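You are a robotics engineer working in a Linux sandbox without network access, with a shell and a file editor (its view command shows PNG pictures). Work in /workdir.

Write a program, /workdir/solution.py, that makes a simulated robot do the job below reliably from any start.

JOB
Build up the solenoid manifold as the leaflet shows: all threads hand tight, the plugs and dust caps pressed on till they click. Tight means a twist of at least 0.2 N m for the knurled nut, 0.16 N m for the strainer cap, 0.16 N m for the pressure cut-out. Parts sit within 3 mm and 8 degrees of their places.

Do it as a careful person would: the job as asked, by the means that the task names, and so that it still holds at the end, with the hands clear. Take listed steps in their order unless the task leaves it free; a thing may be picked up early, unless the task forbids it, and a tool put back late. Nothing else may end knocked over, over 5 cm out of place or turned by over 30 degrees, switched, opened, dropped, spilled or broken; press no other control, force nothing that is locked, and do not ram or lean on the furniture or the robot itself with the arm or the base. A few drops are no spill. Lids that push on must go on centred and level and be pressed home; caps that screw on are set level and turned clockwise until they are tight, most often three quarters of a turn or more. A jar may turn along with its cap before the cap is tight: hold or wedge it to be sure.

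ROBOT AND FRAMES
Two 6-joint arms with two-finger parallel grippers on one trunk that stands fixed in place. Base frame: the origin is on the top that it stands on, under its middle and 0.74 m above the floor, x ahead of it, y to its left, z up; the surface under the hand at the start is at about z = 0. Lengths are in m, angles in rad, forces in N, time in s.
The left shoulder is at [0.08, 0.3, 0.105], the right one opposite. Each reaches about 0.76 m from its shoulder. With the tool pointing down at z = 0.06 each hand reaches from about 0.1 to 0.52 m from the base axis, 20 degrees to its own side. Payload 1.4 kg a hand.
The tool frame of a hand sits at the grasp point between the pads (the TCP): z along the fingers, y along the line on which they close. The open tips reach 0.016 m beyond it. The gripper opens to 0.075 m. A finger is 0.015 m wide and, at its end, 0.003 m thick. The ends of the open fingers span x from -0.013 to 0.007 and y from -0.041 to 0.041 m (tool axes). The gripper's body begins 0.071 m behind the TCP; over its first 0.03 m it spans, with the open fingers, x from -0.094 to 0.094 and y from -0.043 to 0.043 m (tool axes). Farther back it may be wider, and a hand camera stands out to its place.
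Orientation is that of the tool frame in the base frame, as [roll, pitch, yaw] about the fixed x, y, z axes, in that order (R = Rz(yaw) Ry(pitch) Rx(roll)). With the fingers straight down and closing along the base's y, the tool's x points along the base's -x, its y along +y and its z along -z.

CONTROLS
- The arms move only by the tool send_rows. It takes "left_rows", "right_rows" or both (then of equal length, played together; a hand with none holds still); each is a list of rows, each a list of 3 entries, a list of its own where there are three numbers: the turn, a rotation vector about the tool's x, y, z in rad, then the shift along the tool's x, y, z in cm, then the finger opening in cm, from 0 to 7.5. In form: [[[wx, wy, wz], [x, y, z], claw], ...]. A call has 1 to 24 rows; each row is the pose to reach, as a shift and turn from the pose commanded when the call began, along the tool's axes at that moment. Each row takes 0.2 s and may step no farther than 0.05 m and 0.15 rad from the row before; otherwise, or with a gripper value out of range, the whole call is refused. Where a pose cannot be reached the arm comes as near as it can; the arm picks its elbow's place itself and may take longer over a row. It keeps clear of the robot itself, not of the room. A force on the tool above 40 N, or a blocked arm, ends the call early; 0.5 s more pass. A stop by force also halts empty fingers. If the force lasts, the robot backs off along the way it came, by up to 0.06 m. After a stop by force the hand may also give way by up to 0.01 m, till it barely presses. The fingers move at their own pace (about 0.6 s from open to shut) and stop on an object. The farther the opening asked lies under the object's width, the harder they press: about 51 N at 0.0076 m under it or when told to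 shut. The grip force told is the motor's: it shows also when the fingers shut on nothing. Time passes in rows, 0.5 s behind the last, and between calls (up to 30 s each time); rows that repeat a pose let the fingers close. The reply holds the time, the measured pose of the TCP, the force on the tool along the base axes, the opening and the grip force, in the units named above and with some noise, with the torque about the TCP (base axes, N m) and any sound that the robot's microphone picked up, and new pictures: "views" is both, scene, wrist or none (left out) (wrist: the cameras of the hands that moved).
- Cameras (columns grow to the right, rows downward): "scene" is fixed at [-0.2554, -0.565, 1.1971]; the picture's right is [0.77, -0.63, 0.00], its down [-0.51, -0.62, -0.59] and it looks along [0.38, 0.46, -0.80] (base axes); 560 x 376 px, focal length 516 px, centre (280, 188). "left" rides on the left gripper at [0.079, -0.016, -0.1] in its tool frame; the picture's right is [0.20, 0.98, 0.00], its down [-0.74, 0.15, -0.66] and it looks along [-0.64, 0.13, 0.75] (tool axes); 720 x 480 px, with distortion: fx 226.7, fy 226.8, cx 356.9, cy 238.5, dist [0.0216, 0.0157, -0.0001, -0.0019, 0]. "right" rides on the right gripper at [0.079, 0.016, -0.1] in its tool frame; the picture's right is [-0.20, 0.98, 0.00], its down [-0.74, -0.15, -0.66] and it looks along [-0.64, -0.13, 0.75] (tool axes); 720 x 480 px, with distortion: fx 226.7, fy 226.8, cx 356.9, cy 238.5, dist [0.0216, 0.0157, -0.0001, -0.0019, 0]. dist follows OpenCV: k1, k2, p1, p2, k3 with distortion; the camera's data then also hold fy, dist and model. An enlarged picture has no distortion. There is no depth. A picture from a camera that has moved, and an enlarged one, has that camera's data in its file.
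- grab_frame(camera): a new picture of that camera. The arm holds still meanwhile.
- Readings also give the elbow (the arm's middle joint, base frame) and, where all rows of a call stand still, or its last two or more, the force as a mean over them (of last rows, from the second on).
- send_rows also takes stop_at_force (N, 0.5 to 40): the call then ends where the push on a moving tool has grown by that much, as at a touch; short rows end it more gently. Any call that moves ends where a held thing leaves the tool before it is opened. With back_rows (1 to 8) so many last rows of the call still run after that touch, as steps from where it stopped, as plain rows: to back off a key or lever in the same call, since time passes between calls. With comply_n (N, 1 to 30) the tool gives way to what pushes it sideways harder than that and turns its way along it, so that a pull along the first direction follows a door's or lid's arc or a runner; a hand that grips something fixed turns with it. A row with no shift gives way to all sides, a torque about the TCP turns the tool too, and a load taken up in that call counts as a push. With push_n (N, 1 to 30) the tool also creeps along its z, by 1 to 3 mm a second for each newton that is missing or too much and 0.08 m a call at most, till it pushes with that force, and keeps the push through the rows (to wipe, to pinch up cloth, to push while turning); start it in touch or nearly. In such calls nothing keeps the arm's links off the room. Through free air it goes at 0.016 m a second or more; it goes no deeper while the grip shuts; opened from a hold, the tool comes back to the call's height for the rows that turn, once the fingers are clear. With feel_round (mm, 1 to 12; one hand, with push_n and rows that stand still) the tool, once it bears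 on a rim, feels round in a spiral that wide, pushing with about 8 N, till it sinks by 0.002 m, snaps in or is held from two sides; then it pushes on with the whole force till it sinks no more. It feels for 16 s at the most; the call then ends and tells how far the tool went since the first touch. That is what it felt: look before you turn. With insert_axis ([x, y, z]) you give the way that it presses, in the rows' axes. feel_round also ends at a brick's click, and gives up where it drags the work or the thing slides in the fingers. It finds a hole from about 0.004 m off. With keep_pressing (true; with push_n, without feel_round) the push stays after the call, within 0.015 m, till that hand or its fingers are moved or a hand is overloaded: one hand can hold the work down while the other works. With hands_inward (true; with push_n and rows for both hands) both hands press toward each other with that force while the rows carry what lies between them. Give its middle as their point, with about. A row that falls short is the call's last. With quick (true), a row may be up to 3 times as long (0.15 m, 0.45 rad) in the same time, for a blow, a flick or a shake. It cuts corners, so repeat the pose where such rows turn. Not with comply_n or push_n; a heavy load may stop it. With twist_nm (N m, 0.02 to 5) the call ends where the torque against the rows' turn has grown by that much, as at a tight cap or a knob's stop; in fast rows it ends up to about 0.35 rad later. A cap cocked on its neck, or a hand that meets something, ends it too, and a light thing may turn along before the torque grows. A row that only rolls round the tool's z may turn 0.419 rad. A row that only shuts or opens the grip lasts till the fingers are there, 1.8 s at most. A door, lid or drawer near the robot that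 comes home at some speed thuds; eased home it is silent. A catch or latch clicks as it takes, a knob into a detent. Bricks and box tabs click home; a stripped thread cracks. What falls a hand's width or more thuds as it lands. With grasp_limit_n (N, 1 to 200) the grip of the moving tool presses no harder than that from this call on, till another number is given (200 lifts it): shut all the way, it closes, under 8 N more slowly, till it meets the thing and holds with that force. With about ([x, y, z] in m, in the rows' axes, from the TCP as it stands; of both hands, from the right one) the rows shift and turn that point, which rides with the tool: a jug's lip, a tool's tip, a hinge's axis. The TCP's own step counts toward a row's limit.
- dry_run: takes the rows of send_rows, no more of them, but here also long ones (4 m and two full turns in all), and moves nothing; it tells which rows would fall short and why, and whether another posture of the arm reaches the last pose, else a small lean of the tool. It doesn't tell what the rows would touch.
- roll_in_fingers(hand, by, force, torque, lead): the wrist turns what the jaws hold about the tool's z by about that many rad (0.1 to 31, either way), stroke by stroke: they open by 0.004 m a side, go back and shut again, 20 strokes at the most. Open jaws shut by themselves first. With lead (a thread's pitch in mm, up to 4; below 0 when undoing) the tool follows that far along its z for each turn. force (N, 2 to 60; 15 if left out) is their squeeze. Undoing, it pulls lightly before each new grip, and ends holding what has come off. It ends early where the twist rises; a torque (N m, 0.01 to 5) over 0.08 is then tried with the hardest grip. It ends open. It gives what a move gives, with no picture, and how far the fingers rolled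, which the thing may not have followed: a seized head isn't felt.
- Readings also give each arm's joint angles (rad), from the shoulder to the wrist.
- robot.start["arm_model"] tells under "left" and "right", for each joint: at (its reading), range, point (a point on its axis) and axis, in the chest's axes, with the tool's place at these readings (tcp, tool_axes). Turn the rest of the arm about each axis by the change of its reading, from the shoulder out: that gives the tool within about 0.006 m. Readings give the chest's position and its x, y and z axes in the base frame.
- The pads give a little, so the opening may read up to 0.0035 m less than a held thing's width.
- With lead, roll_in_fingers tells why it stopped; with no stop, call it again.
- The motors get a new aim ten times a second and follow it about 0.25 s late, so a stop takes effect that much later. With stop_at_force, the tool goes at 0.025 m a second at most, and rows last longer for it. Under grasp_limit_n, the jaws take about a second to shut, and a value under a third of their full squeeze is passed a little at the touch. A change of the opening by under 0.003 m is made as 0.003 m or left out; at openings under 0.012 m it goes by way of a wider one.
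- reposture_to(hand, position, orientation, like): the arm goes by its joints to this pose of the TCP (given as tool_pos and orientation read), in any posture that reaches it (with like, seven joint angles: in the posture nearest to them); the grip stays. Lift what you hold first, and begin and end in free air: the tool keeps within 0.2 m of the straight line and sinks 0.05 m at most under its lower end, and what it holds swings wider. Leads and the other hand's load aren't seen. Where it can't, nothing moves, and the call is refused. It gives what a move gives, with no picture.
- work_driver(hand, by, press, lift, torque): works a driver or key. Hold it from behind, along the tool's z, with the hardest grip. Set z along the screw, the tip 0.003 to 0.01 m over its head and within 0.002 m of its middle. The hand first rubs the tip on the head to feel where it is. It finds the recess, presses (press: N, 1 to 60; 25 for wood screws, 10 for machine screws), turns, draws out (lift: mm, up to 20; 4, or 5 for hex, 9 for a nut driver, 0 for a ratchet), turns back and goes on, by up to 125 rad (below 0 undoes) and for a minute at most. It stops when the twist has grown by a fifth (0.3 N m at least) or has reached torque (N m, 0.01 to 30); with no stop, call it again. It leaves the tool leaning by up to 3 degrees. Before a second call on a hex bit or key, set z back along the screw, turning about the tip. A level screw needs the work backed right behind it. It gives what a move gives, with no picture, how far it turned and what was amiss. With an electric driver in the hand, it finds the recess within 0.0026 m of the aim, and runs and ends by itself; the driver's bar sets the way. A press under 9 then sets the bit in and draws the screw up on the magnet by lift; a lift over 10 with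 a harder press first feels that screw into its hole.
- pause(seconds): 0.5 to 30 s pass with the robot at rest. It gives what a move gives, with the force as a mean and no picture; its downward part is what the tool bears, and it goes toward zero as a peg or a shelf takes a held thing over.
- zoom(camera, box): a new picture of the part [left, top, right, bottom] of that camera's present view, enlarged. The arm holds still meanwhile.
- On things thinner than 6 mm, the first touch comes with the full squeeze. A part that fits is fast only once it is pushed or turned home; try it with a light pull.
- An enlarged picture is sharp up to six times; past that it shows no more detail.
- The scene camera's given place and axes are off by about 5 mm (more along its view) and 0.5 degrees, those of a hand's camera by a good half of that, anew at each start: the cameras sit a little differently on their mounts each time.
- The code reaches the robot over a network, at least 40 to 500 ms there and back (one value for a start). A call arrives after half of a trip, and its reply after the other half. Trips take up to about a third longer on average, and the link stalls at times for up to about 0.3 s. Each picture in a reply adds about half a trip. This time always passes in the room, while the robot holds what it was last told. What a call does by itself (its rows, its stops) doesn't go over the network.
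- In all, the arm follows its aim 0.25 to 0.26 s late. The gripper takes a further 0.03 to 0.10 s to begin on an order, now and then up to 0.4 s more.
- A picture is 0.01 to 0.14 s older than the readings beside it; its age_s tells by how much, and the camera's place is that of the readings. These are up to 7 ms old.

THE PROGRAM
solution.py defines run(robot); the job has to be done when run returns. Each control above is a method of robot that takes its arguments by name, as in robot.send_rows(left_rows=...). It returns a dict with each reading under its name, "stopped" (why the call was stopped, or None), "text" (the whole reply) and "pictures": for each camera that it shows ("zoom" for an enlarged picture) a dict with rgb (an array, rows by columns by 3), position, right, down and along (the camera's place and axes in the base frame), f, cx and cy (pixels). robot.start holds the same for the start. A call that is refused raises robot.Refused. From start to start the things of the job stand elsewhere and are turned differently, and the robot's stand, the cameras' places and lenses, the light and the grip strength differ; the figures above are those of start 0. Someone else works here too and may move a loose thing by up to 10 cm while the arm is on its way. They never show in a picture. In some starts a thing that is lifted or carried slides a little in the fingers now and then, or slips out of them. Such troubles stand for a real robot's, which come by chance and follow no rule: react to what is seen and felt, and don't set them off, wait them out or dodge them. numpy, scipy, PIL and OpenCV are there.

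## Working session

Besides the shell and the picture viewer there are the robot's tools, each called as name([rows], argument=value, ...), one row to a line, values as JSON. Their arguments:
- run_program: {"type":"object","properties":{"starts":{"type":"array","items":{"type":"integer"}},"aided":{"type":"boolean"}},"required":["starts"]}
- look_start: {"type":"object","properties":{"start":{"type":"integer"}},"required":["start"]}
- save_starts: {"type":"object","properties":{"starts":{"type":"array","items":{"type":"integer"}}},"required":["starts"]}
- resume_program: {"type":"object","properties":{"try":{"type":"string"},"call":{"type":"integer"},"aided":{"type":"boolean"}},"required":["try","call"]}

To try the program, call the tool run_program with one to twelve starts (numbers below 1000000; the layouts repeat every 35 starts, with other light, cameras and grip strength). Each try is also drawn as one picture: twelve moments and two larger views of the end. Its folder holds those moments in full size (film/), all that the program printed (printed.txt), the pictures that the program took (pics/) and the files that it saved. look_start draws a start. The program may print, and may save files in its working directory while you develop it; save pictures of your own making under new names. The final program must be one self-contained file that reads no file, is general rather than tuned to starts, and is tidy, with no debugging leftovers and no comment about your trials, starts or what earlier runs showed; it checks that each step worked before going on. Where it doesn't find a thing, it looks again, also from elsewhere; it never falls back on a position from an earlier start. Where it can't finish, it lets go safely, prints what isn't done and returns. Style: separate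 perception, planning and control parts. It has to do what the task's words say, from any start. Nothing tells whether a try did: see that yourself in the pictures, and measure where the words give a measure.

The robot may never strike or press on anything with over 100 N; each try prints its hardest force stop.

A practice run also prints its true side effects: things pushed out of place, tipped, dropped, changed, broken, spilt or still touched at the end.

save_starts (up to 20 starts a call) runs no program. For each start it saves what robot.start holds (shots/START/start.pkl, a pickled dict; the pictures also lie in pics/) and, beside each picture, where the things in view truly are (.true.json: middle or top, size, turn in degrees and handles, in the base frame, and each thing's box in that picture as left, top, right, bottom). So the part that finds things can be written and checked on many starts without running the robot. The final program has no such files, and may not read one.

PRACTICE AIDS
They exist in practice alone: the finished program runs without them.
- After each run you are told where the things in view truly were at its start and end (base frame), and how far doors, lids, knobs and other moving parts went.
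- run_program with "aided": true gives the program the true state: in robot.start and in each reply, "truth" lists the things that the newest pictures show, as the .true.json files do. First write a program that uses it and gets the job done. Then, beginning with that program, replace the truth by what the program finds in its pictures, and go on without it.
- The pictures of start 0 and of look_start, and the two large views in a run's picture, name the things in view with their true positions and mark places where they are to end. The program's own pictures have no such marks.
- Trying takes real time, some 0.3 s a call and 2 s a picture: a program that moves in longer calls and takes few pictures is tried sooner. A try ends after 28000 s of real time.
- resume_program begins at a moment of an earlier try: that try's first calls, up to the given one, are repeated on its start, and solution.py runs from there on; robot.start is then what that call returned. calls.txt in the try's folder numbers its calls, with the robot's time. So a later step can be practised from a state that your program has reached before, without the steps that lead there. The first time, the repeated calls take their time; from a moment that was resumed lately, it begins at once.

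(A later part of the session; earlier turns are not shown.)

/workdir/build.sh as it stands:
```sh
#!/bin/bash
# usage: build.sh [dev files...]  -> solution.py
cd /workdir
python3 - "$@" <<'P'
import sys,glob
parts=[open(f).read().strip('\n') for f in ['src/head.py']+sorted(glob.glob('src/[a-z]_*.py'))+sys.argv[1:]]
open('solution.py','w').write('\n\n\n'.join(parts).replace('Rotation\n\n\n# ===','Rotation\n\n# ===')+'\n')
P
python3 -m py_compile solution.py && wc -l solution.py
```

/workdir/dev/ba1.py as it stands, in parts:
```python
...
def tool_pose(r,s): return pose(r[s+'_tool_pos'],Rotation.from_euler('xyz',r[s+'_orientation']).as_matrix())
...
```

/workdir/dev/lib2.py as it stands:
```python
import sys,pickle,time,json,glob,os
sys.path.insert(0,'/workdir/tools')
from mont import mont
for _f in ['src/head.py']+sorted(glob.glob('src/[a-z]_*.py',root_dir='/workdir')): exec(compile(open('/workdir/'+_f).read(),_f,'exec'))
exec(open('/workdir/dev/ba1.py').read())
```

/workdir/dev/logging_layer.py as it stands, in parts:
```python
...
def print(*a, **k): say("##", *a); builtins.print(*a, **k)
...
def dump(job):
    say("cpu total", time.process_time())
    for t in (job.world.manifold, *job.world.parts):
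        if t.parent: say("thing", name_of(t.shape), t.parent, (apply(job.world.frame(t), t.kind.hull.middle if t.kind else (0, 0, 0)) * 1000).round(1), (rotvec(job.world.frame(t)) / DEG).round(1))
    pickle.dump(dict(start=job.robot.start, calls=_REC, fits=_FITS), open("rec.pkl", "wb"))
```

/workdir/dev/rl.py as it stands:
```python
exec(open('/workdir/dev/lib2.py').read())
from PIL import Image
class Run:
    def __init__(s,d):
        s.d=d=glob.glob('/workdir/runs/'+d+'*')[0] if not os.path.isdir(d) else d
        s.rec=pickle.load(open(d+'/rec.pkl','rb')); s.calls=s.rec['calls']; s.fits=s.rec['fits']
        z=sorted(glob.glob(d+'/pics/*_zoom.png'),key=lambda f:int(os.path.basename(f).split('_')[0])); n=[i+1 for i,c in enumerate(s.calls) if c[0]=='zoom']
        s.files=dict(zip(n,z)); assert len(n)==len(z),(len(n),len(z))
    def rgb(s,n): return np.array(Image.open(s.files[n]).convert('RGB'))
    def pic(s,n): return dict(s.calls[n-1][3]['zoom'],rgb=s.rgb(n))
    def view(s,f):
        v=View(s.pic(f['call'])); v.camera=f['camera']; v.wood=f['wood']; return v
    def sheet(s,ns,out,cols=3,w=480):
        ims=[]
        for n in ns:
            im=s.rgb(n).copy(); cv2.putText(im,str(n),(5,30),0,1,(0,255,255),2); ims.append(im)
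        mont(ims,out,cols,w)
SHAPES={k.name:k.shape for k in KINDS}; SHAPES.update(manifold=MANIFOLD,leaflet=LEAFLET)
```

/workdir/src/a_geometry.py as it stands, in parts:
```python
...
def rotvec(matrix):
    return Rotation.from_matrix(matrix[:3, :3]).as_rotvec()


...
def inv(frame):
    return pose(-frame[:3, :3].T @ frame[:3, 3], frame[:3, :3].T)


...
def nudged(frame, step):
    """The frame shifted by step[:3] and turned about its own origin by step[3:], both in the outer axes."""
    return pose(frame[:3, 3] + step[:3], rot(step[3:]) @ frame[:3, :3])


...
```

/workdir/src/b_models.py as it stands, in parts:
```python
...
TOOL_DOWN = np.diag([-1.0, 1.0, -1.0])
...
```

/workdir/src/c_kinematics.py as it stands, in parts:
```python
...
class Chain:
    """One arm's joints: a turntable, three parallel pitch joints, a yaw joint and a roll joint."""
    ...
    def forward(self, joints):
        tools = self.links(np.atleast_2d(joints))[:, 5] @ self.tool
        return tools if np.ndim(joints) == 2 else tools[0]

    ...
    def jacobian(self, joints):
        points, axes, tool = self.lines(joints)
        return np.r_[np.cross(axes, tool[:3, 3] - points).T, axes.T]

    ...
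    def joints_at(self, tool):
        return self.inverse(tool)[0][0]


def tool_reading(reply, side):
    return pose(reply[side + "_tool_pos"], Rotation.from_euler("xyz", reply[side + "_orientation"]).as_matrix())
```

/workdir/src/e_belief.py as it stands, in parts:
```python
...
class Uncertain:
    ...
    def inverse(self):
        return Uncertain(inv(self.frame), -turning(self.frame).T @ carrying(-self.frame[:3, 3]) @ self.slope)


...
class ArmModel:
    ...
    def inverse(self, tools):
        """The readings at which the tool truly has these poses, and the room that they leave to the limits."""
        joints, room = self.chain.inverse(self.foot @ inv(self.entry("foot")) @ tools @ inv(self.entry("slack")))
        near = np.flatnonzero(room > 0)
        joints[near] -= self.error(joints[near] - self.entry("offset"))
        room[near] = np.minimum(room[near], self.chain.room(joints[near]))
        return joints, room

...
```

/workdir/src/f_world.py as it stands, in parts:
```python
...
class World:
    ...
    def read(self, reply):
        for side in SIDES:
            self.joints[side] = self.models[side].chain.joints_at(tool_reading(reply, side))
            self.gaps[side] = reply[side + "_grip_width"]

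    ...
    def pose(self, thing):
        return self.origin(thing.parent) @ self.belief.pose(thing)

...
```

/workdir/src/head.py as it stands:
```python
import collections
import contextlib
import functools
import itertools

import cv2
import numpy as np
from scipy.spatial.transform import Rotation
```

View /tmp/a.png

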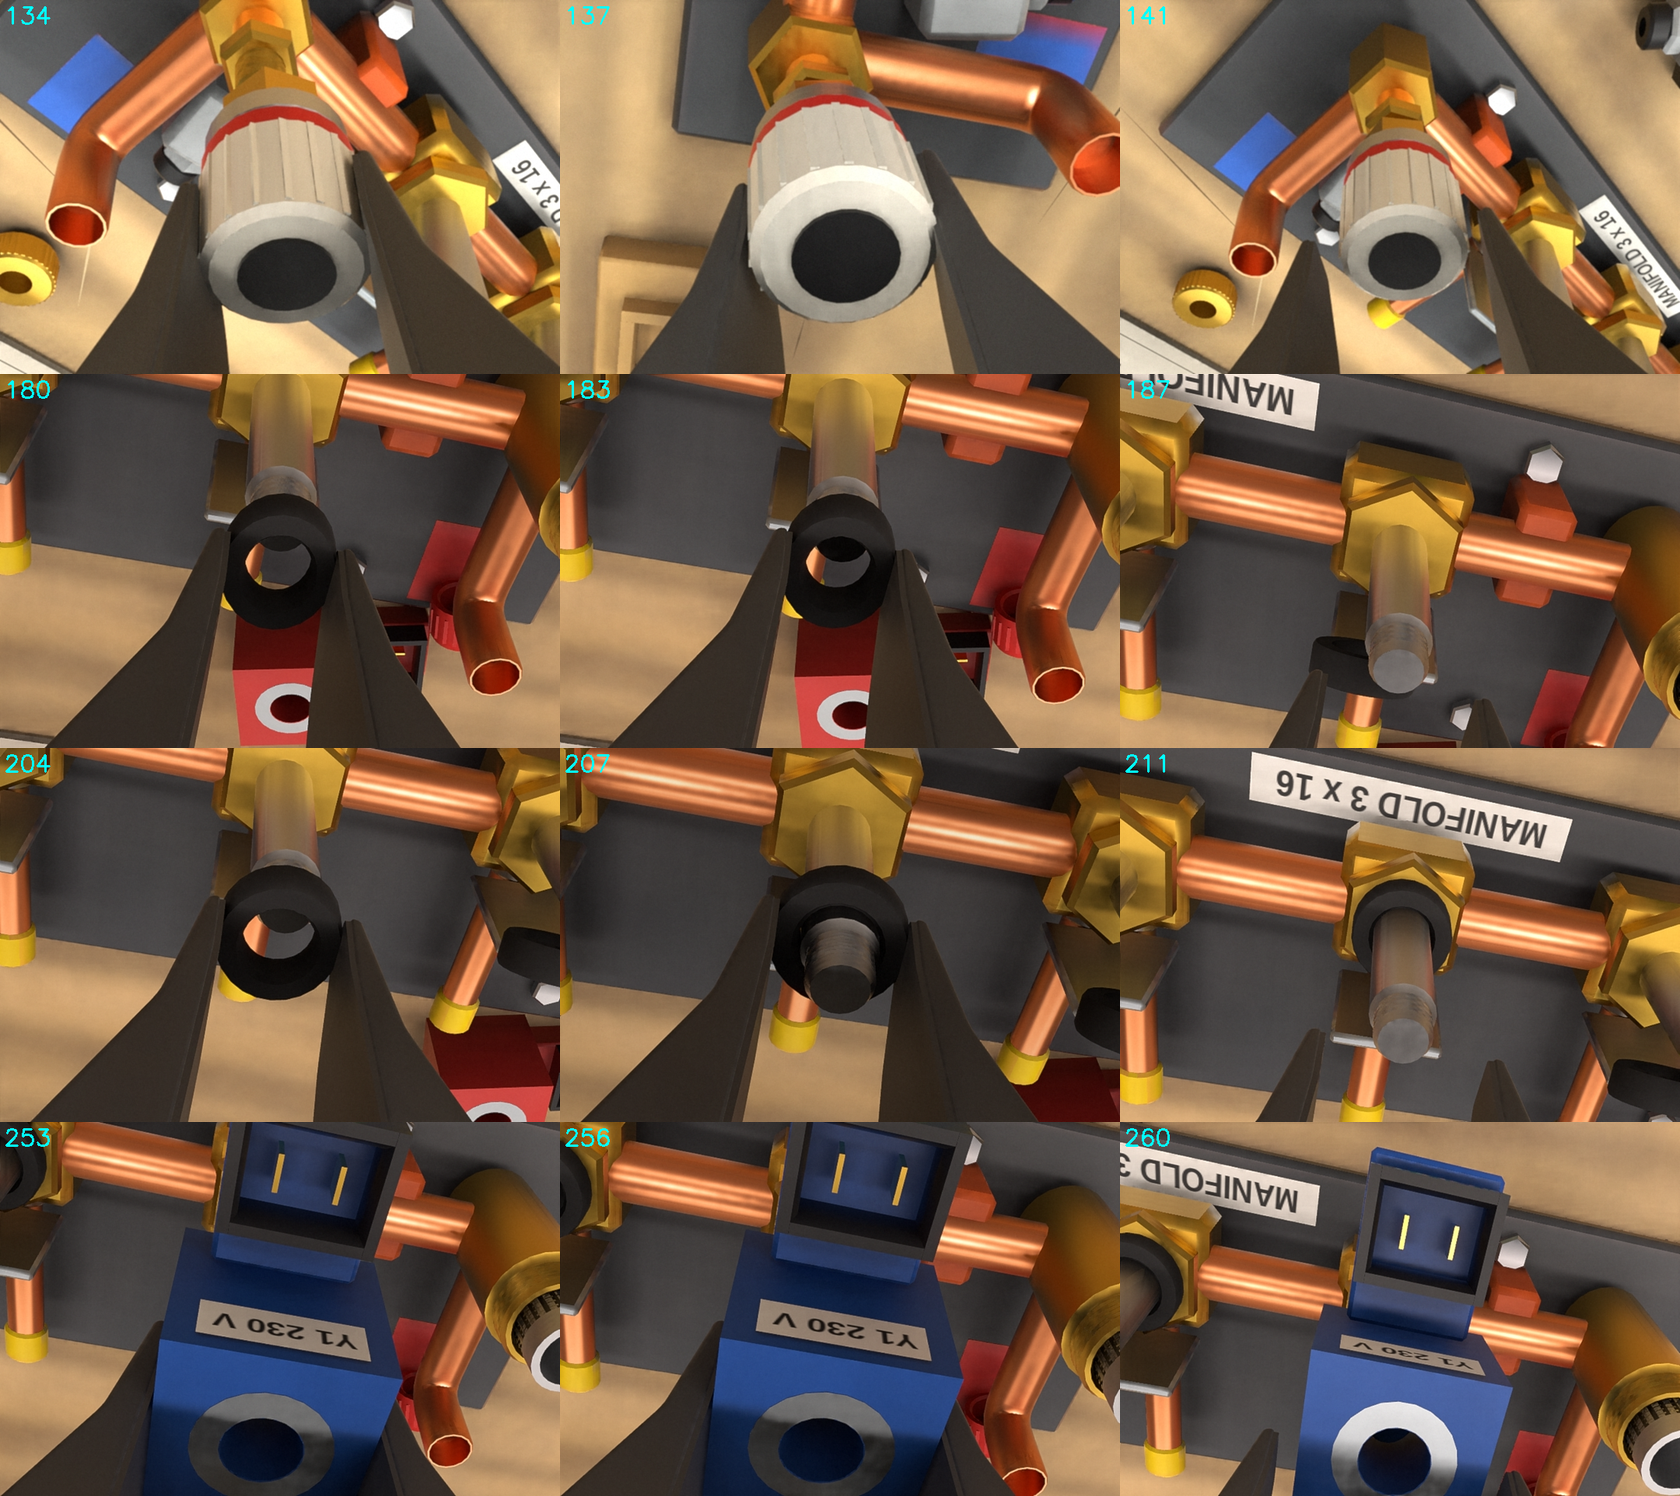

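```bash
cd /workdir; cat > dev/cmdfit.py <<'E'
exec(open('/workdir/dev/rl.py').read())
from scipy.optimize import least_squares
def trace(R,side):
    st=R.rec['start']; ch=Chain(st['arm_model'][side],np.array(st['chest position']))
    cmd=tool_pose(st,side); seg=0; out=[]
    for n,(name,kw,r,_) in enumerate(R.calls,1):
        if name=='zoom' or name=='dry_run': continue
        mine=side+'_rows' in kw or kw.get('hand')==side
        if not mine: continue
        if name=='send_rows':
            w,t,g=kw[side+'_rows'][-1]; cmd=cmd@pose(np.array(t)/100,w)
        if r['stopped'] or 'push_n' in kw or name!='send_rows' or 'out of reach' in r['text']:
            cmd=tool_pose(r,side); seg+=1
        q=ch.joints_at(tool_pose(r,side)); J=ch.jacobian(q)
        out.append(dict(n=n,seg=seg,cmd=cmd,q=q,tau=J.T@np.r_[r[side+'_contact_force'],r[side+'_torque']],r=r,kw=kw))
    return ch,out
E
python3 - <<'E'
exec(open('/workdir/dev/cmdfit.py').read())
R=Run('012')
for side in ('left','right'):
    ch,D=trace(R,side); D=[d for d in D if d['seg']==0]
    c0=tool_pose(R.rec['start'],side); C=np.array([d['cmd'] for d in D]);Q=np.array([d['q'] for d in D]);T=np.array([d['tau'] for d in D])
    def res(x):
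        E=nudged(c0,x[:6])@inv(c0)
        return ((ch.inverse(E@C)[0]-Q)+T*x[6:12]-x[12:18]).ravel()*1000
    s=least_squares(res,np.zeros(18),loss='soft_l1'); print(side,len(D)); print('start cmd',nudged(c0,s.x[:6])); print('K',1/s.x[6:12],'bias',s.x[12:]*1000)
    r=res(s.x).reshape(-1,6); print('rms',r.std(0))
    E=nudged(c0,s.x[:6])@inv(c0); L=(ch.inverse(E@C)[0]-Q)*1000
    prev=Q[0]
    for d,l,t in list(zip(D,L,T))[:40]:
        print(d['n'],'dq',((d['q']-prev)*1000).round(),'lag',l.round(1),'tau',t.round(2)); prev=d['q']
E
```

```text
left 39
start cmd [[-0.9987 -0.0487 -0.0153  0.396 ]
 [-0.0487  0.9988 -0.0061  0.3123]
 [ 0.0156 -0.0053 -0.9999  0.1102]
 [ 0.      0.      0.      1.    ]]
K [  348.3244  -389.0428   958.4244 -4686.6193  -188.3323  -949.1076] bias [-48.5983  -1.7401  26.726  -27.8571   0.1634   1.8876]
rms [ 3.3774  7.3167 12.4946  7.0183  3.9279  3.9288]
1 dq [0. 0. 0. 0. 0. 0.] lag [-46.3 -13.6  31.7 -23.7  -3.6   3.1] tau [ 0.36 -0.74 -2.19 -1.33 -0.21  0.  ]
5 dq [ 309. -222.  576.  163. -777. 1321.] lag [-47.5  -8.5  33.9 -24.8  -4.6   8.7] tau [-0.46 -0.13 -0.63 -0.28  0.01 -0.03]
7 dq [ 247.  272. -336.   -9.  271.   -8.] lag [-46.7   5.7  13.9 -22.3   7.3  -1.8] tau [ 0.2   0.05  1.1   0.76  0.26 -0.17]
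9 dq [  362.   -60.  -121.   -10.    32. -1222.] lag [-43.6  -6.7  24.9 -30.    2.3  -4.3] tau [-0.07  0.26  0.37  0.06  0.11  0.02]
10 dq [  343.   -61.  -106.   -19.    26. -1134.] lag [-48.1 -11.8  29.3 -27.6   1.3  -5.2] tau [-0.24  0.34  0.55  0.19  0.15  0.09]
12 dq [-1249.    64.   -20.  -113.   445.  1049.] lag [-58.3  -2.5  34.1 -29.3   3.4   0.1] tau [ 0.3  -0.48 -0.56 -0.04 -0.18 -0.01]
29 dq [ 778.  950. -878.  148.    2.  -36.] lag [-51.4  22.8 -11.  -11.4   4.2  -3.1] tau [ 0.3  -0.25 -0.35 -0.25 -0.02 -0.02]
31 dq [-17.  14. -16.   8.   8.  18.] lag [-53.1   6.   19.3 -23.3   3.2   5.3] tau [-0.31  0.89  1.05  0.76  0.08 -0.02]
33 dq [ -0.  -1.  58. -67.  -1.   5.] lag [-52.6   1.3  21.3 -24.9  -3.6  -0.2] tau [ 0.11 -0.77 -1.47 -1.35 -0.04 -0.02]
34 dq [-1.  4. -6. 14. -1. -9.] lag [-51.4  -5.2  30.8 -23.2  -2.6  -4.4] tau [ 0.08  0.7   1.32  1.22 -0.03  0.06]
35 dq [   4.  -14.  147. -138.    2.   -1.] lag [-47.6 -10.8  41.4 -39.5   3.2   5.5] tau [-0.95  0.87  1.52  1.29  0.31 -0.12]
36 dq [ -6. -16.  37. -20.  -5.   6.] lag [-50.8  -7.6  29.2 -31.4   0.9   3. ] tau [-0.43  1.    1.45  1.04  0.2  -0.07]
37 dq [  6.  -1. -14.  14.   8.  -4.] lag [-46.1   2.3  25.8 -27.2   3.6  -1.8] tau [-0.37  0.5   1.51  1.46  0.12 -0.02]
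38 dq [ -5.   2.   5. -11.  -2.   4.] lag [-50.    4.4  29.3 -32.4  -5.7   2.9] tau [ 0.48  1.14  2.25  1.92 -0.13  0.1 ]
39 dq [ 2.  3.  4.  0. -3.  2.] lag [-51.8   1.6  25.5 -32.9  -3.    1.1] tau [ 0.12  0.52  0.92  0.75 -0.06  0.02]
40 dq [  -2.   38. -252.  210.   -0.   -3.] lag [-50.   -9.8  44.  -31.7  -2.6   3.9] tau [ 0.04  1.78  3.02  2.82 -0.06  0.09]
41 dq [ 208. -753.  928. -166.  -20. -174.] lag [-43.2  -9.8  27.4 -25.6  -1.4  -4. ] tau [-0.28 -0.3  -1.89 -1.41  0.2  -0.13]
44 dq [  7.  -7.  20. -11.   0. -18.] lag [-41.5  -2.4  26.2 -25.3   3.3   1.6] tau [-0.05 -0.17 -0.49 -0.28  0.01 -0.01]
45 dq [-2. 12. -7.  4.  3. 12.] lag [-48.4  -0.8  25.6 -28.8   1.4   5.2] tau [-0.12  0.08  0.04 -0.01  0.11 -0.05]
46 dq [ 1. -8.  7. -4. -6. -4.] lag [-49.2  -4.9  31.4 -27.8  -1.6  -0.5] tau [-0.23 -0.25 -0.82 -0.52  0.14 -0.02]
47 dq [3. 2. 1. 4. 8. 0.] lag [-52.6   2.3  22.8 -20.6   1.1  -1. ] tau [-0.12  0.6   1.94  1.19 -0.01 -0.  ]
49 dq [ -6.   1.  20. -29.  -4.  -4.] lag [-49.9  -5.3  44.  -41.2  -5.4   3. ] tau [ 0.14 -0.52 -0.42  0.08 -0.11  0.09]
50 dq [  7.  -0. 103. -99.   3.   6.] lag [-47.   -2.5  31.1 -31.2  -8.9   7.8] tau [-0.16 -0.29 -1.01 -0.64  0.15 -0.06]
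52 dq [-1. -1.  5. -3. -6.  0.] lag [-46.3  -1.5  26.1 -28.3  -3.    7.5] tau [-0.04  0.01 -0.08 -0.1   0.02 -0.02]
53 dq [  -7.    2. -150.  158.    2.   -3.] lag [-49.2   1.8  14.6 -20.5   4.6   1.8] tau [ 0.11  0.71  1.89  1.09 -0.11  0.08]
56 dq [ 545.  695. -714.   29.  -77. -663.] lag [-44.5 -19.5  67.3 -48.5  -3.2   2.2] tau [-0.14 -0.59 -1.08 -0.89  0.11 -0.08]
58 dq [  47.   68. -109.  132.   82. -159.] lag [-43.8  -9.   50.1 -41.4   8.4   1.6] tau [-0.81  1.52  3.21  3.04 -0.03  0.42]
60 dq [  1. -19. 101. -91.  10.   9.] lag [-52.7 -13.8  45.  -40.2   0.6   1.7] tau [ 0.33 -1.18 -3.01 -2.84  0.04 -0.53]
61 dq [  -5.   -3.  103. -110.   -7.   -8.] lag [-50.   -6.9  51.6 -42.2  -7.2  -3.9] tau [ 0.01 -0.99 -1.65 -1.21  0.15 -0.2 ]
62 dq [  5.  -0.  36. -18.  -6.  -4.] lag [-45.1   4.1  27.9 -28.5  -2.1   0.5] tau [ 0.05 -0.28 -0.39 -0.24  0.02 -0.02]
63 dq [ -6.   5. -17.  17.   6.  12.] lag [-48.1   1.6  17.2 -22.2   3.6   0.5] tau [-0.21  1.42  2.64  2.06 -0.15  0.39]
64 dq [  3.  -3. -10.  -9.  -3. -12.] lag [-41.   -3.8  22.3 -28.   -1.3  -0.6] tau [ 0.35 -1.33 -3.22 -2.81  0.11 -0.5 ]
65 dq [ 4. -3. -1. -3. -2. -3.] lag [-44.6  -0.6  22.8 -24.9   0.4   2.8] tau [-0.09 -0.36 -0.51 -0.37  0.03 -0.07]
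66 dq [  -4.    4. -182.  189.    0.   -1.] lag [-47.8   3.8  23.4 -22.9  -0.1   3.9] tau [-0.01  1.11  1.96  1.67 -0.18  0.26]
67 dq [-588. -384.  522. -133.    8. 1086.] lag [-48.9  -3.8  24.3 -29.6   1.5   7.5] tau [ 0.02 -0.37 -1.6  -1.31  0.02 -0.04]
70 dq [ -4.   2.   9. -16.   4.   6.] lag [-51.    2.   27.4 -30.5   5.1  12.4] tau [-0.22 -0.66 -0.93 -0.39  0.13 -0.07]
71 dq [ 4.  0.  5. -4.  1. 10.] lag [-46.7   3.8  26.3 -27.9   4.1   4.3] tau [-0.03  0.02  0.38  0.4  -0.02 -0.03]
72 dq [ -7.   2.   0.   8.   0. -13.] lag [-49.4   3.   18.6 -23.1   3.9   1.9] tau [ 0.25  0.36  0.96  0.66 -0.11  0.06]
73 dq [  8.  -3.  -1. -12.  -1.   8.] lag [-46.3  -1.8  18.9 -27.4  -2.9   5.3] tau [ 0.05  0.11  0.34  0.23 -0.   -0.02]
right 48
start cmd [[-0.9932  0.1132 -0.0258  0.3946]
 [ 0.1131  0.9936  0.0073 -0.3339]
 [ 0.0264  0.0043 -0.9996  0.1206]
 [ 0.      0.      0.      1.    ]]
K [  618.2892 -3809.1393   362.3291 41275.59    -600.1568    85.5669] bias [-111.7474    0.7998    2.699    -4.3038   -0.2311    0.5552]
rms [4.1097 6.9028 7.2326 7.5386 4.9966 4.5955]
2 dq [0. 0. 0. 0. 0. 0.] lag [-112.    -4.6   20.9  -23.7   -0.     1.3] tau [ 0.39 -0.27 -1.7  -1.28 -0.21 -0.03]
13 dq [1412.  503. -308.  -16. -778. 1772.] lag [-111.     0.7    6.7   -8.6   -5.     5.7] tau [ 0.25 -0.36  0.09  0.25 -0.04 -0.13]
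15 dq [  40.  144. -348.  160.  -26.   66.] lag [-112.1    7.6   -9.6    8.4   -6.5    1.6] tau [ 1.56  0.64  1.72  1.25  0.45 -0.43]
17 dq [  418.  -330.   330.  -301.   554. -2219.] lag [-108.1   -4.1    5.2   -6.8    3.9   -4.9] tau [-0.72 -0.28 -1.   -0.82  0.19 -0.01]
19 dq [-1868.  -302.   326.   137.   248.   379.] lag [-114.9  -18.3   21.5   -3.6    6.2    7.9] tau [ 0.17  0.34  0.07 -0.33 -0.1  -0.06]
82 dq [ 939. -182.  683. -177.  -32.  273.] lag [-118.1   18.3    1.9  -15.9   -4.6   -7.7] tau [-0.21 -0.31 -1.41 -0.85  0.22 -0.07]
84 dq [-14.  43.  51. -73. -13. -32.] lag [-120.    13.1    0.9   -7.4   -1.9   -8.6] tau [ 0.42  0.32  1.39  0.89 -0.22 -0.01]
85 dq [ 5. -4. -3. 13.  4.  2.] lag [-113.6   -2.3   -3.4   -1.2    7.3    1.8] tau [-0.17 -0.1  -0.75 -0.73  0.17 -0.07]
86 dq [  -6.   45.   95. -158.    7.    4.] lag [-108.1   -2.3    9.1   -2.5    3.3    0.9] tau [-0.14 -0.21 -0.51 -0.05  0.1   0.03]
87 dq [ 5. -7. 11.  9. -6. -5.] lag [-108.1   -9.5    4.3    8.3   -1.3    5.6] tau [-0.18 -0.15 -0.49 -0.31  0.21 -0.07]
88 dq [ 1.  1. -5.  3.  3.  1.] lag [-109.3  -10.1   -2.     5.     4.3    8.3] tau [-0.15  0.12  0.08 -0.24  0.17 -0.05]
89 dq [-2. -4. -4.  3.  1. -0.] lag [-107.2   -6.     1.8    1.9    3.1    8.4] tau [-0.07  0.08  0.25  0.1   0.09 -0.02]
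90 dq [   6.  -59. -136.  200.    2.    8.] lag [-112.6   -5.9   -6.     4.5    1.2    1. ] tau [-0.15  0.2   0.3  -0.21  0.18 -0.07]
91 dq [ 237.  663. -723.   45.   -5. -588.] lag [-100.5    1.6   -1.1    1.3    1.3   -0.1] tau [ 0.15 -0.48 -1.31 -0.91 -0.04  0.04]
93 dq [  17.   23.  127. -154.    1.    7.] lag [-111.    10.1   -9.4    7.    -0.     1.6] tau [-0.17 -0.36 -0.19  0.11  0.14 -0.05]
94 dq [ -9.  13. -21.  25.  -1.  -7.] lag [-118.9    4.6   -9.6    3.1   -3.2   -2.6] tau [ 0.03  0.84  1.74  0.97 -0.04  0.12]
95 dq [ -0.  -4.   7. -22.  -2.   5.] lag [-119.6   -3.2   -3.1    0.4   -1.6    2.1] tau [-0.32 -0.26 -2.03 -1.68  0.14 -0.25]
96 dq [-4. -5.  2. 11.  2. -4.] lag [-116.1    1.    -5.2    7.5    5.2   -2.6] tau [ 0.01 -0.22 -1.63 -1.39  0.01 -0.11]
97 dq [  5.  15.  -0. -20.  -2.   2.] lag [-110.6    3.3    6.2   -6.7    6.8    4.5] tau [-0.39  0.05  0.37  0.32  0.18 -0.09]
98 dq [-1.  1.  1.  0.  2.  1.] lag [-109.1    2.7    5.6   -7.     5.2    4. ] tau [-0.17  0.1   0.39  0.3   0.06 -0.01]
99 dq [   1.  -42. -119.  163.    3.   -0.] lag [-109.5   -2.7   -7.9    6.3    2.4    4.5] tau [ 0.21  0.36  0.69  0.35 -0.16  0.04]
100 dq [-161. -565.  588. -489. -240. -102.] lag [-116.5   -9.1   11.   -10.5   -6.5   -3.5] tau [-0.02 -0.4  -1.59 -1.   -0.02 -0.  ]
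102 dq [ -20.  -45.  265. -477. -116.   62.] lag [-116.6   -5.9   -0.8    4.6   -3.7    3.9] tau [-0.15 -0.31 -1.36 -0.79  0.13 -0.09]
104 dq [-12.  24.  20. -35.  -8.  -7.] lag [-113.6    0.1    9.5   -8.9    2.2    2.1] tau [ 0.15 -0.46 -0.93 -0.36 -0.13  0.09]
105 dq [ 10.  -1.  11. -11.  14.  16.] lag [-110.8   -6.8    8.6  -11.2    0.9   -2.2] tau [-0.48 -0.09 -0.67 -0.43  0.27 -0.14]
106 dq [  -4.   73.   78. -155.   -7.  -12.] lag [-117.4    3.4   12.1  -16.2   -7.2   -7.8] tau [-0.02 -0.18 -0.08  0.08 -0.02  0.05]
107 dq [-3. -1.  4. -4. -5. -5.] lag [-114.6    4.     8.6  -11.9   -2.7   -2.8] tau [ 0.22 -0.1   0.04  0.06 -0.14  0.08]
108 dq [   3.  -99. -110.  220.    0.    2.] lag [-117.8   -4.9  -10.     0.5   -2.6   -4.3] tau [-0.36  1.56  2.03  0.71  0.36 -0.09]
109 dq [-120.  659. -650.  818. -407. 1792.] lag [-115.2    3.5   -4.7    5.3  -15.1    5.1] tau [ 1.73  0.47  1.8   0.89  0.15 -0.3 ]
111 dq [   6.   59.   70. -141.   -5.    8.] lag [-108.9    7.     5.1   -9.   -12.7    0. ] tau [-0.52 -0.32 -0.46 -0.12 -0.04  0.06]
112 dq [  1.   2.  11. -15.  -0.  -4.] lag [-110.2    7.9   -2.4    2.2   -3.2   -7.7] tau [ 0.06 -0.    0.    0.06 -0.08  0.05]
113 dq [-2.  8. -3. -2.  3. -2.] lag [-117.    11.6    1.    -3.9   -3.9   -6.2] tau [-0.25 -0.59 -0.39  0.05 -0.1   0.01]
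114 dq [-0.  5. -1.  2. -0. -0.] lag [-116.6    6.3    1.9   -5.7   -3.7   -6.2] tau [ 0.08  0.05  0.55  0.35  0.03 -0.08]
115 dq [  3. -75. -80. 156.  -4.  -1.] lag [-118.9   -4.2   -4.9    6.1    0.2   -5. ] tau [-0.86  0.68 -0.27 -0.53  0.45  0.08]
116 dq [ 252.  -37. -267.  206.  652.   41.] lag [-111.6    7.5    0.6   -4.7    4.1   -0.7] tau [ 0.13  0.79  2.17  1.46  0.24 -0.32]
118 dq [ 116.    2.  -41.  -12.  238. -150.] lag [-106.9   -3.5    4.7   -5.8    5.6   -0.9] tau [-0.16  0.42  0.72  0.4   0.1  -0.05]
120 dq [  2.   0.  50. -54.   1.  -0.] lag [-109.     2.    10.5   -8.3    7.    -0.5] tau [-0.43 -0.23 -0.45 -0.24  0.14  0.08]
121 dq [  -4.   23.   90. -108.    1.   -2.] lag [-113.1    2.1   16.1  -15.2    6.9    1.4] tau [ 0.09 -0.34 -0.18  0.08 -0.06  0.  ]
122 dq [  5.  -1.  11. -10.   0.   3.] lag [-108.7    3.1   11.5  -12.6    6.7    7. ] tau [-0.19 -0.11  0.33  0.41  0.06 -0.08]
123 dq [-4.  0. -3.  8.  1.  0.] lag [-113.6    3.2    3.4   -7.2    5.4    7. ] tau [ 0.08  0.6   0.63  0.16  0.05 -0.07]
```

```bash
cd /workdir; cat > dev/sysid.py <<'E'
import pickle
def run(robot):
    st=robot.start; side="left"; ch=Chain(st['arm_model'][side],np.array(st['chest position']))
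    S=dict(cmd=ch.joints_at(tool_reading(st,side))); L=[]
    def note(tag,r):
        L.append(dict(tag=tag,cmd=S['cmd'].copy(),q=ch.joints_at(tool_reading(r,side)),r={k:v for k,v in r.items() if k!='pictures'}))
        if r['stopped']: print(tag,r['stopped'])
    def send(tag,rows,**kw):
        rows=np.atleast_2d(rows); steps=inv(ch.forward(S['cmd']))@ch.forward(rows)
        r=robot.send_rows(left_rows=[[rotvec(s).tolist(),(100*s[:3,3]).tolist(),7.5] for s in steps],**kw); S['cmd']=rows[-1]; note(tag,r)
    def pause(tag,t): note(tag,robot.pause(seconds=t))
    home=ch.joints_at(pose((0.33,0.2,0.17),TOOL_DOWN))
    send('go',np.linspace(S['cmd'],home,9)[1:])
    for t in (.5,.5,.5,1,2,4,8): pause('wait%g'%t,t)
    for k in list(range(1,9))+list(range(7,-9,-1))+list(range(-7,1)): send('step',home+k*0.002)
    rng=np.random.default_rng(0)
    def away(k):
        d=rng.choice([-1,1],6)*0.02; send('away',[home+d,home+d]); return d
    for k in range(4):
        away(k); send('back',[home]); pause('w1',1); pause('w3',3)
    for amp,n,hold in ((0.012,12,1),(0.012,24,1),(0.02,24,1),(0.012,12,2),(0.008,24,1)):
        for k in range(4):
            away(k); a=np.linspace(amp,0,n)*(-1.0)**np.arange(n)
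            send('dither %g %d %d'%(amp,n,hold),home+np.repeat(a,hold)[:,None]*np.array([1,1,-1,1,1,1]))
        pause('w3',3)
    pickle.dump(dict(L=L,home=home,start={k:v for k,v in st.items() if k!='pictures'}),open('sys.pkl','wb'))
E
./build.sh dev/sysid.py
```

```text
1781 solution.py
```

run_program(starts=[0,3])

```text
start 0: the program ran to its end; ended at 224 s after 101 calls; force stops 0; side effects: none; picture: runs/013_start0/film.png
truly, at the start (base frame, m): seal ring middle [0.221, 0.168, 0.004], turned 94.0 degrees; valve coil middle [0.174, 0.244, 0.02], turned -83.0 degrees; seal ring middle [0.328, 0.429, 0.004], turned 26.0 degrees; valve coil middle [0.252, 0.263, 0.02], turned 174.0 degrees; seal ring middle [0.377, 0.496, 0.004], turned 117.0 degrees; valve coil middle [0.451, 0.272, 0.02], turned -176.0 degrees; mesh strainer middle [0.502, 0.408, 0.024], turned 157.0 degrees; knurled nut middle [0.087, 0.135, 0.008], turned 127.0 degrees; coil plug middle [0.244, 0.093, 0.013], turned -1.0 degrees; knurled nut middle [0.145, 0.039, 0.008], turned -115.0 degrees; coil plug middle [0.357, 0.045, 0.021], turned 24.0 degrees; knurled nut middle [0.457, 0.031, 0.008], turned 108.0 degrees; coil plug middle [0.181, -0.092, 0.013], turned 8.0 degrees; strainer cap middle [0.275, 0.642, 0.014], turned -152.0 degrees; pressure cut-out middle [0.227, -0.3, 0.013], turned -18.0 degrees; dust cap middle [0.458, 0.095, 0.008], turned -158.0 degrees
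truly, at the end (base frame, m): seal ring middle [0.221, 0.168, 0.004], turned 94.0 degrees; valve coil middle [0.174, 0.244, 0.02], turned -83.0 degrees; seal ring middle [0.328, 0.429, 0.004], turned 26.0 degrees; valve coil middle [0.252, 0.263, 0.02], turned 174.0 degrees; seal ring middle [0.377, 0.496, 0.004], turned 117.0 degrees; valve coil middle [0.451, 0.272, 0.02], turned -176.0 degrees; knurled nut middle [0.087, 0.135, 0.008], turned 127.0 degrees; coil plug middle [0.244, 0.093, 0.013], turned -1.0 degrees; knurled nut middle [0.145, 0.039, 0.008], turned -115.0 degrees; coil plug middle [0.357, 0.045, 0.021], turned 24.0 degrees; knurled nut middle [0.457, 0.031, 0.008], turned 108.0 degrees; coil plug middle [0.181, -0.092, 0.013], turned 8.0 degrees; strainer cap middle [0.275, 0.642, 0.014], turned -152.0 degrees; pressure cut-out middle [0.227, -0.3, 0.013], turned -18.0 degrees; dust cap middle [0.458, 0.095, 0.008], turned -158.0 degrees; dust cap middle [-0.011, -0.108, 0.008], turned 52.0 degrees

start 3: the program ran to its end; ended at 237 s after 101 calls; force stops 0; side effects: none; picture: runs/013_start3/film.png
truly, at the start (base frame, m): seal ring middle [0.274, 0.461, 0.004], turned -28.0 degrees; valve coil middle [0.202, 0.47, 0.02], turned 125.0 degrees; seal ring middle [0.315, 0.598, 0.004], turned -174.0 degrees; valve coil middle [0.393, 0.547, 0.02], turned -90.0 degrees; seal ring middle [0.575, 0.459, 0.004], turned -145.0 degrees; valve coil middle [0.356, 0.686, 0.02], turned -19.0 degrees; mesh strainer middle [0.121, 0.547, 0.024], turned 9.0 degrees; knurled nut middle [0.345, -0.172, 0.008], turned 38.0 degrees; coil plug middle [0.367, -0.096, 0.013], turned -11.0 degrees; coil plug middle [0.227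, 0.123, 0.013], turned 161.0 degrees; knurled nut middle [0.287, -0.289, 0.008], turned -98.0 degrees; coil plug middle [0.154, -0.197, 0.013], turned 166.0 degrees; strainer cap middle [0.203, 0.263, 0.014], turned -29.0 degrees; pressure cut-out middle [0.215, -0.055, 0.013], turned -76.0 degrees; dust cap middle [0.055, -0.087, 0.008], turned 156.0 degrees; dust cap middle [0.143, -0.157, 0.008], turned 84.0 degrees
truly, at the end (base frame, m): seal ring middle [0.274, 0.461, 0.004], turned -28.0 degrees; valve coil middle [0.202, 0.47, 0.02], turned 125.0 degrees; seal ring middle [0.315, 0.598, 0.004], turned -174.0 degrees; valve coil middle [0.393, 0.547, 0.02], turned -90.0 degrees; seal ring middle [0.575, 0.459, 0.004], turned -145.0 degrees; valve coil middle [0.356, 0.686, 0.02], turned -19.0 degrees; mesh strainer middle [0.121, 0.547, 0.024], turned 9.0 degrees; knurled nut middle [0.345, -0.172, 0.008], turned 38.0 degrees; coil plug middle [0.367, -0.096, 0.013], turned -11.0 degrees; knurled nut middle [0.287, -0.289, 0.008], turned -98.0 degrees; coil plug middle [0.154, -0.197, 0.013], turned 166.0 degrees; strainer cap middle [0.203, 0.263, 0.014], turned -29.0 degrees; pressure cut-out middle [0.215, -0.055, 0.013], turned -76.0 degrees; dust cap middle [0.055, -0.087, 0.008], turned 156.0 degrees; dust cap middle [0.143, -0.157, 0.008], turned 84.0 degrees; plug holder middle [0.29, -0.103, 0.011], turned -95.0 degrees
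```

```bash
cd /workdir; python3 - <<'E'
exec(open('/workdir/dev/rl.py').read())
A=[pickle.load(open('runs/013_start%d/sys.pkl'%s,'rb')) for s in (0,3)]
f=lambda v,p=1:' '.join(('%6.'+str(p)+'f')%x for x in v)
for i,(a,b) in enumerate(zip(A[0]['L'],A[1]['L'])):
    if a['tag']=='away': continue
    print('%-18s'%a['tag'],'%5.1f'%((a['cmd']-A[0]['home'])[0]*1000),'|',f((a['q']-A[0]['home'])*1000),'|',f(a['r']['left_contact_force']),'|',f((b['q']-A[1]['home'])*1000))
E
```

```text
go                   0.0 |    0.5    6.1   -3.2   -3.4   -1.5   -3.1 |    4.4   -0.4    2.8 |    1.3   14.5  -13.8    0.8   -2.1   -0.3
wait0.5              0.0 |    0.9    5.7   -2.3   -3.9   -1.5   -2.7 |    2.4   -0.1    1.0 |    1.6   14.6  -14.0    0.8   -2.1   -0.0
wait0.5              0.0 |    0.9    5.7   -2.3   -3.9   -1.5   -2.7 |    2.1    0.8    1.4 |    1.6   14.6  -14.0    0.8   -2.1   -0.0
wait0.5              0.0 |    0.9    5.7   -2.3   -3.9   -1.5   -2.7 |    1.9   -0.4    0.2 |    1.6   14.6  -14.0    0.8   -2.1   -0.0
wait1                0.0 |    0.9    5.7   -2.3   -3.9   -1.5   -2.7 |    2.2    0.6    0.9 |    1.6   14.6  -14.0    0.8   -2.1   -0.0
wait2                0.0 |    0.9    5.7   -2.3   -3.9   -1.5   -2.7 |    1.0    0.4   -0.2 |    1.6   14.6  -14.0    0.8   -2.1   -0.0
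wait4                0.0 |    0.9    5.7   -2.3   -3.9   -1.5   -2.7 |    2.6    0.3    0.7 |    1.6   14.6  -14.0    0.8   -2.1   -0.0
wait8                0.0 |    0.9    5.7   -2.3   -3.9   -1.5   -2.7 |    1.9    0.3    1.1 |    1.6   14.6  -14.0    0.8   -2.1   -0.0
step                 2.0 |    2.7    4.1    2.1   -2.8   -2.7   -0.9 |    1.4    0.2    1.2 |    3.7    8.6   -3.9    2.1   -1.8    2.1
step                 4.0 |    1.4    2.1    6.0   -3.8   -3.0   -0.2 |    0.9   -0.6    0.8 |    4.6    7.8    4.1    2.1    4.5    5.1
step                 6.0 |    2.4    4.5    5.4    6.4   -1.5    0.7 |   -3.1    1.5   -1.5 |    6.8    6.0    6.7    5.7    5.1    6.4
step                 8.0 |    5.5    3.0    9.2    5.4    5.5    3.9 |    5.5   -1.1    1.9 |    5.8    5.8    7.1    3.7    5.7    7.4
step                10.0 |    5.7    3.3   12.9    3.9    6.7    5.1 |    1.0    0.2    0.2 |    7.3    6.3   11.5    3.9    5.1    8.8
step                12.0 |    5.8    6.1   13.7    6.6    6.7    6.4 |    0.2    0.7    1.8 |    8.0    7.6   14.6    5.8    5.1    9.5
step                14.0 |    7.1    8.4   16.4    7.3    8.1    5.4 |   -0.7    0.9    1.7 |   10.7   10.8   17.2    7.6    8.8   12.1
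step                16.0 |    9.8    7.7   26.4    6.2   10.6    8.0 |   -3.2    1.9   -1.2 |   12.2    9.8   22.0    5.7    8.1   13.6
step                14.0 |   11.3    8.6   25.3    7.3   13.4    9.5 |    1.7   -2.3    1.7 |   14.0    9.3   22.4    6.8   10.9   15.4
step                12.0 |   12.6    9.4   23.4    6.2   13.0   10.9 |   -3.3    0.8   -2.1 |   14.7   11.4   19.3   10.3   12.1   16.1
step                10.0 |   11.3    9.4   16.8    9.4   12.1    9.6 |   -2.6    1.1   -2.9 |    8.5   10.4   18.9    8.5    9.2    9.9
step                 8.0 |    9.3    8.9   18.1    6.6   12.8    7.6 |   -0.4    0.1   -0.9 |    7.4    9.8   12.9    7.5    8.6    8.9
step                 6.0 |   12.3    7.4   17.4    5.1   10.9    6.7 |    2.4   -0.5   -0.1 |    8.7    7.9   11.0    5.2    6.4    8.1
step                 4.0 |    7.5    5.9   14.0    3.0    8.9    5.8 |    0.1    0.9   -0.8 |    3.3    6.9    6.7    5.3    2.9    4.9
step                 2.0 |    7.3    4.3    7.7    3.2    8.3    3.7 |   -1.7    0.7   -2.0 |    3.4    7.3    3.9    4.7    3.9    5.0
step                 0.0 |    3.3    2.0    6.1    1.2    6.0    1.7 |    1.1   -1.8   -0.7 |   -0.5    3.7    0.4   -0.7    0.6    3.1
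step                -2.0 |    2.1    1.3    1.9    0.1    3.8    2.7 |   -5.6    1.8   -3.8 |   -1.7    4.9   -3.1    1.6    0.6    1.9
step                -4.0 |    1.3   -2.7    1.8   -5.8    1.7    0.9 |   -0.1   -0.6   -1.2 |   -3.3    3.9   -3.8    0.7   -4.0   -6.9
step                -6.0 |    2.0   -2.8   -3.1   -3.8    2.5    1.3 |   -5.5    0.7   -4.2 |   -2.0   -1.1   -3.3   -2.4   -1.6   -5.6
step                -8.0 |   -4.8   -4.3   -3.6   -6.8   -6.5   -3.2 |    1.1    0.0    0.0 |   -2.5   -0.1  -10.1   -1.0   -2.4   -8.1
step               -10.0 |   -9.6   -5.5   -7.3   -8.1   -9.9   -8.0 |   -4.5   -0.2   -2.6 |   -7.3   -2.5  -10.0   -6.4   -7.4  -12.9
step               -12.0 |   -9.6   -7.2   -6.7   -8.9   -9.3   -8.0 |   -2.9   -0.1   -2.8 |   -7.4   -6.5  -12.8   -7.6   -6.0  -11.1
step               -14.0 |   -9.5   -7.1  -12.4   -9.3  -11.5   -6.0 |    0.4   -0.1   -0.7 |  -12.1  -11.6  -11.3  -15.2  -12.1  -15.9
step               -16.0 |  -10.0   -8.0  -13.1  -13.0  -15.1   -6.5 |   -0.4   -1.4   -0.5 |  -12.4  -11.2  -10.9  -14.5  -10.5  -16.1
step               -14.0 |  -11.6   -9.7  -13.8  -13.4  -14.3   -8.1 |    1.9   -0.7    0.7 |  -13.6  -11.1  -11.1  -15.9  -12.2  -17.3
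step               -12.0 |  -11.3  -10.1  -13.1  -12.1  -12.7   -7.8 |   -1.4   -0.5   -0.6 |  -10.2  -11.3  -10.5  -15.8  -10.1  -14.0
step               -10.0 |   -7.9   -9.6  -13.0   -7.3  -12.2   -6.3 |    2.1   -1.1    0.9 |  -11.3  -11.2   -6.7  -14.0   -8.7  -15.0
step                -8.0 |   -8.4   -8.4  -12.4   -5.1  -12.5   -6.8 |   -2.7    0.8   -1.0 |   -6.3   -8.8   -6.1  -11.1   -6.2   -7.9
step                -6.0 |   -8.9   -9.4   -5.9   -8.7  -13.1   -7.4 |    0.5   -0.8    1.7 |   -6.9  -10.1   -4.5  -11.7   -7.1   -5.4
step                -4.0 |   -3.6   -9.1   -1.8   -7.8   -6.2   -2.1 |    0.4   -0.4    1.2 |   -6.9  -10.2    2.2  -11.4   -5.1   -7.5
step                -2.0 |   -1.8   -8.1   -0.0   -5.9   -4.5   -0.2 |    3.5    0.0    2.6 |   -6.1   -8.9    1.9   -8.3   -2.1   -4.5
step                 0.0 |   -2.2   -0.8   -1.4    1.1   -3.4   -0.6 |   -2.0    1.4   -0.8 |   -2.7   -4.0    1.4   -6.5    1.2   -2.1
back                 0.0 |    3.8   13.5   -3.1    3.1   -3.6   -6.8 |   -3.5    0.0   -3.5 |   -0.3    7.5    9.7   -6.8   -7.0  -10.9
w1                   0.0 |    2.1    9.1   -2.5    2.1   -2.3   -6.5 |    0.4   -0.1   -1.1 |   -0.1    3.6    8.8   -6.8   -5.5   -8.7
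w3                   0.0 |    2.1    9.1   -2.5    2.1   -2.3   -6.5 |   -0.2    0.2   -0.7 |   -0.1    3.6    8.8   -6.8   -5.5   -8.7
back                 0.0 |    4.7   -0.7    9.8  -12.1   -2.8   -2.8 |    1.9    0.4    2.4 |   -4.4  -11.7   10.0   -7.3    4.6    2.2
w1                   0.0 |    5.3    0.5    8.5  -11.0   -3.1   -5.3 |    0.4    0.5    1.9 |   -5.5   -9.3   10.0   -6.9    3.6   -3.9
w3                   0.0 |    5.3    0.5    8.5  -11.0   -3.1   -5.3 |    0.8    1.1    0.7 |   -5.5   -9.3   10.0   -6.9    3.6   -3.9
back                 0.0 |   12.9    7.4   27.7  -16.5   -4.2   -2.7 |   -4.2    1.3   -3.6 |    2.7    4.1    9.9   -4.1    8.0    1.1
w1                   0.0 |   10.8    6.9   25.4  -16.8   -4.3   -2.8 |   -0.7   -0.2   -0.6 |    2.9    4.8    9.3   -2.4    7.3    1.3
w3                   0.0 |   10.8    6.9   25.4  -16.8   -4.3   -2.8 |   -0.6   -0.2   -1.4 |    2.9    4.8    9.3   -2.4    7.3    1.3
back                 0.0 |   11.2    7.8   16.8  -17.1   -6.1  -13.4 |    4.9   -2.4    1.5 |    3.6    6.5   -1.5    0.9    1.9   -5.0
w1                   0.0 |   11.1    5.8   18.6  -16.8   -6.1  -13.5 |    1.5   -1.1    1.2 |    4.4    6.5   -1.6    1.5    3.8   -4.2
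w3                   0.0 |   11.1    5.8   18.6  -16.8   -6.1  -13.5 |    2.6   -1.2    2.0 |    4.4    6.5   -1.6    1.5    3.8   -4.2
dither 0.012 12 1    0.0 |    6.4    0.9   26.8  -24.6   -6.8   -7.2 |    0.5   -0.2   -0.1 |   -2.7    2.6   -1.2    0.4   -1.2    0.9
dither 0.012 12 1    0.0 |    7.6    0.1   22.1  -17.2   -7.4   -4.0 |   -0.3   -0.3    0.1 |   -0.5    3.0   -0.8    1.7    2.5   -1.1
dither 0.012 12 1    0.0 |    2.2   -0.0   22.9  -19.1   -8.1   -9.4 |    4.0   -1.9    1.2 |    1.5   -0.2    3.1   -2.4    1.5    1.1
dither 0.012 12 1    0.0 |    9.1   -0.0   22.9  -20.2   -4.6   -2.5 |   -0.7    0.8   -0.5 |    0.7    1.9   -0.7   -0.7    1.5    0.3
w3                   0.0 |    9.1   -0.0   22.9  -20.2   -4.6   -2.5 |   -2.2   -0.2   -1.2 |    0.7    1.9   -0.7   -0.7    1.5    0.3
dither 0.012 24 1    0.0 |    6.5    2.2   23.9  -21.4   -8.4   -8.1 |   -0.2    0.4   -0.5 |    0.5    2.7    0.8    0.5    2.5   -0.1
dither 0.012 24 1    0.0 |    8.8   -1.3   24.3  -21.8   -6.2   -6.8 |   -0.7    0.1    0.3 |   -1.2   -0.9    4.3   -3.9   -1.5   -0.8
dither 0.012 24 1    0.0 |    7.7   -1.3   28.3  -21.4   -5.5   -6.9 |   -0.8    0.2   -1.4 |    0.9    0.2   -0.2   -1.4    2.1   -2.7
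dither 0.012 24 1    0.0 |    5.9   -0.9   23.4  -19.4   -6.8   -6.7 |   -2.9    0.1   -0.3 |    0.5   -2.1    3.9   -3.9    0.0   -1.1
w3                   0.0 |    5.9   -0.9   23.4  -19.4   -6.8   -6.7 |   -2.2    0.7   -1.1 |    0.5   -2.1    3.9   -3.9    0.0   -1.1
dither 0.02 24 1     0.0 |    7.3    3.8   22.5  -20.9   -9.6   -6.2 |    1.5   -1.1    0.7 |   -0.0   -0.4   -0.2   -0.8    2.1   -0.4
dither 0.02 24 1     0.0 |    8.0    0.1   25.7  -20.8   -7.4   -7.6 |   -0.5    0.4   -0.7 |    0.7    2.2    1.7   -3.4    1.5    1.3
dither 0.02 24 1     0.0 |    7.3    1.5   23.2  -20.3   -9.3   -8.3 |   -1.1    0.0   -0.9 |   -0.1    2.1    1.8   -1.5    0.9    0.5
dither 0.02 24 1     0.0 |    9.6    2.8   19.1  -16.3   -5.5   -4.0 |    0.1    0.3    0.1 |    1.5   -1.0    4.5   -5.0    2.1    1.1
w3                   0.0 |    9.6    2.8   19.1  -16.3   -5.5   -4.0 |   -0.3    0.9    0.3 |    1.3   -1.5    5.2   -5.1    2.1    0.9
dither 0.012 12 2    0.0 |    6.3    2.2   21.9  -16.5   -6.1   -7.3 |   -0.9    0.6   -0.1 |   -0.7    1.8    1.8   -4.1   -1.5   -4.3
dither 0.012 12 2    0.0 |    6.2    1.3   23.5  -21.7   -6.8   -6.4 |    0.3    0.1   -0.4 |    1.2    2.6    1.9   -3.1   -2.1   -0.4
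dither 0.012 12 2    0.0 |    7.2    2.8   27.2  -22.4   -6.1   -6.4 |    0.4   -1.0    0.9 |   -1.0    1.6   -0.7    0.1    0.1   -6.6
dither 0.012 12 2    0.0 |    7.9    3.4   20.8  -16.1   -4.2   -2.7 |    2.0   -0.6    1.8 |    2.1    0.6    5.0   -4.4    3.4    0.5
w3                   0.0 |    7.9    3.4   20.8  -16.1   -4.2   -2.7 |    1.2    0.0    0.6 |    2.1    0.6    5.0   -4.4    3.4    0.5
dither 0.008 24 1    0.0 |    6.4    1.7   22.9  -17.1   -6.1   -7.2 |    1.6   -0.4    1.5 |    1.3    0.5   -3.0    1.1    2.1    1.7
dither 0.008 24 1    0.0 |    8.4    3.3   19.9  -17.2   -7.7   -7.2 |    0.2    0.0    0.1 |    0.1   -0.2    2.4   -1.2    0.1   -1.5
dither 0.008 24 1    0.0 |    5.0    1.3   21.0  -17.9   -9.3   -9.6 |    0.1   -0.4   -0.8 |    0.1    2.5   -1.5   -0.5    1.5   -1.5
dither 0.008 24 1    0.0 |    7.3    4.6   19.2  -16.3   -6.1   -8.3 |   -0.1   -1.2    0.0 |    3.4   -1.8    2.1   -2.7    2.4    2.8
w3                   0.0 |    7.6    4.8   19.1  -16.3   -6.1   -8.0 |    1.0   -0.2   -0.3 |    2.4   -2.5    2.2   -2.1    2.4    1.8
```

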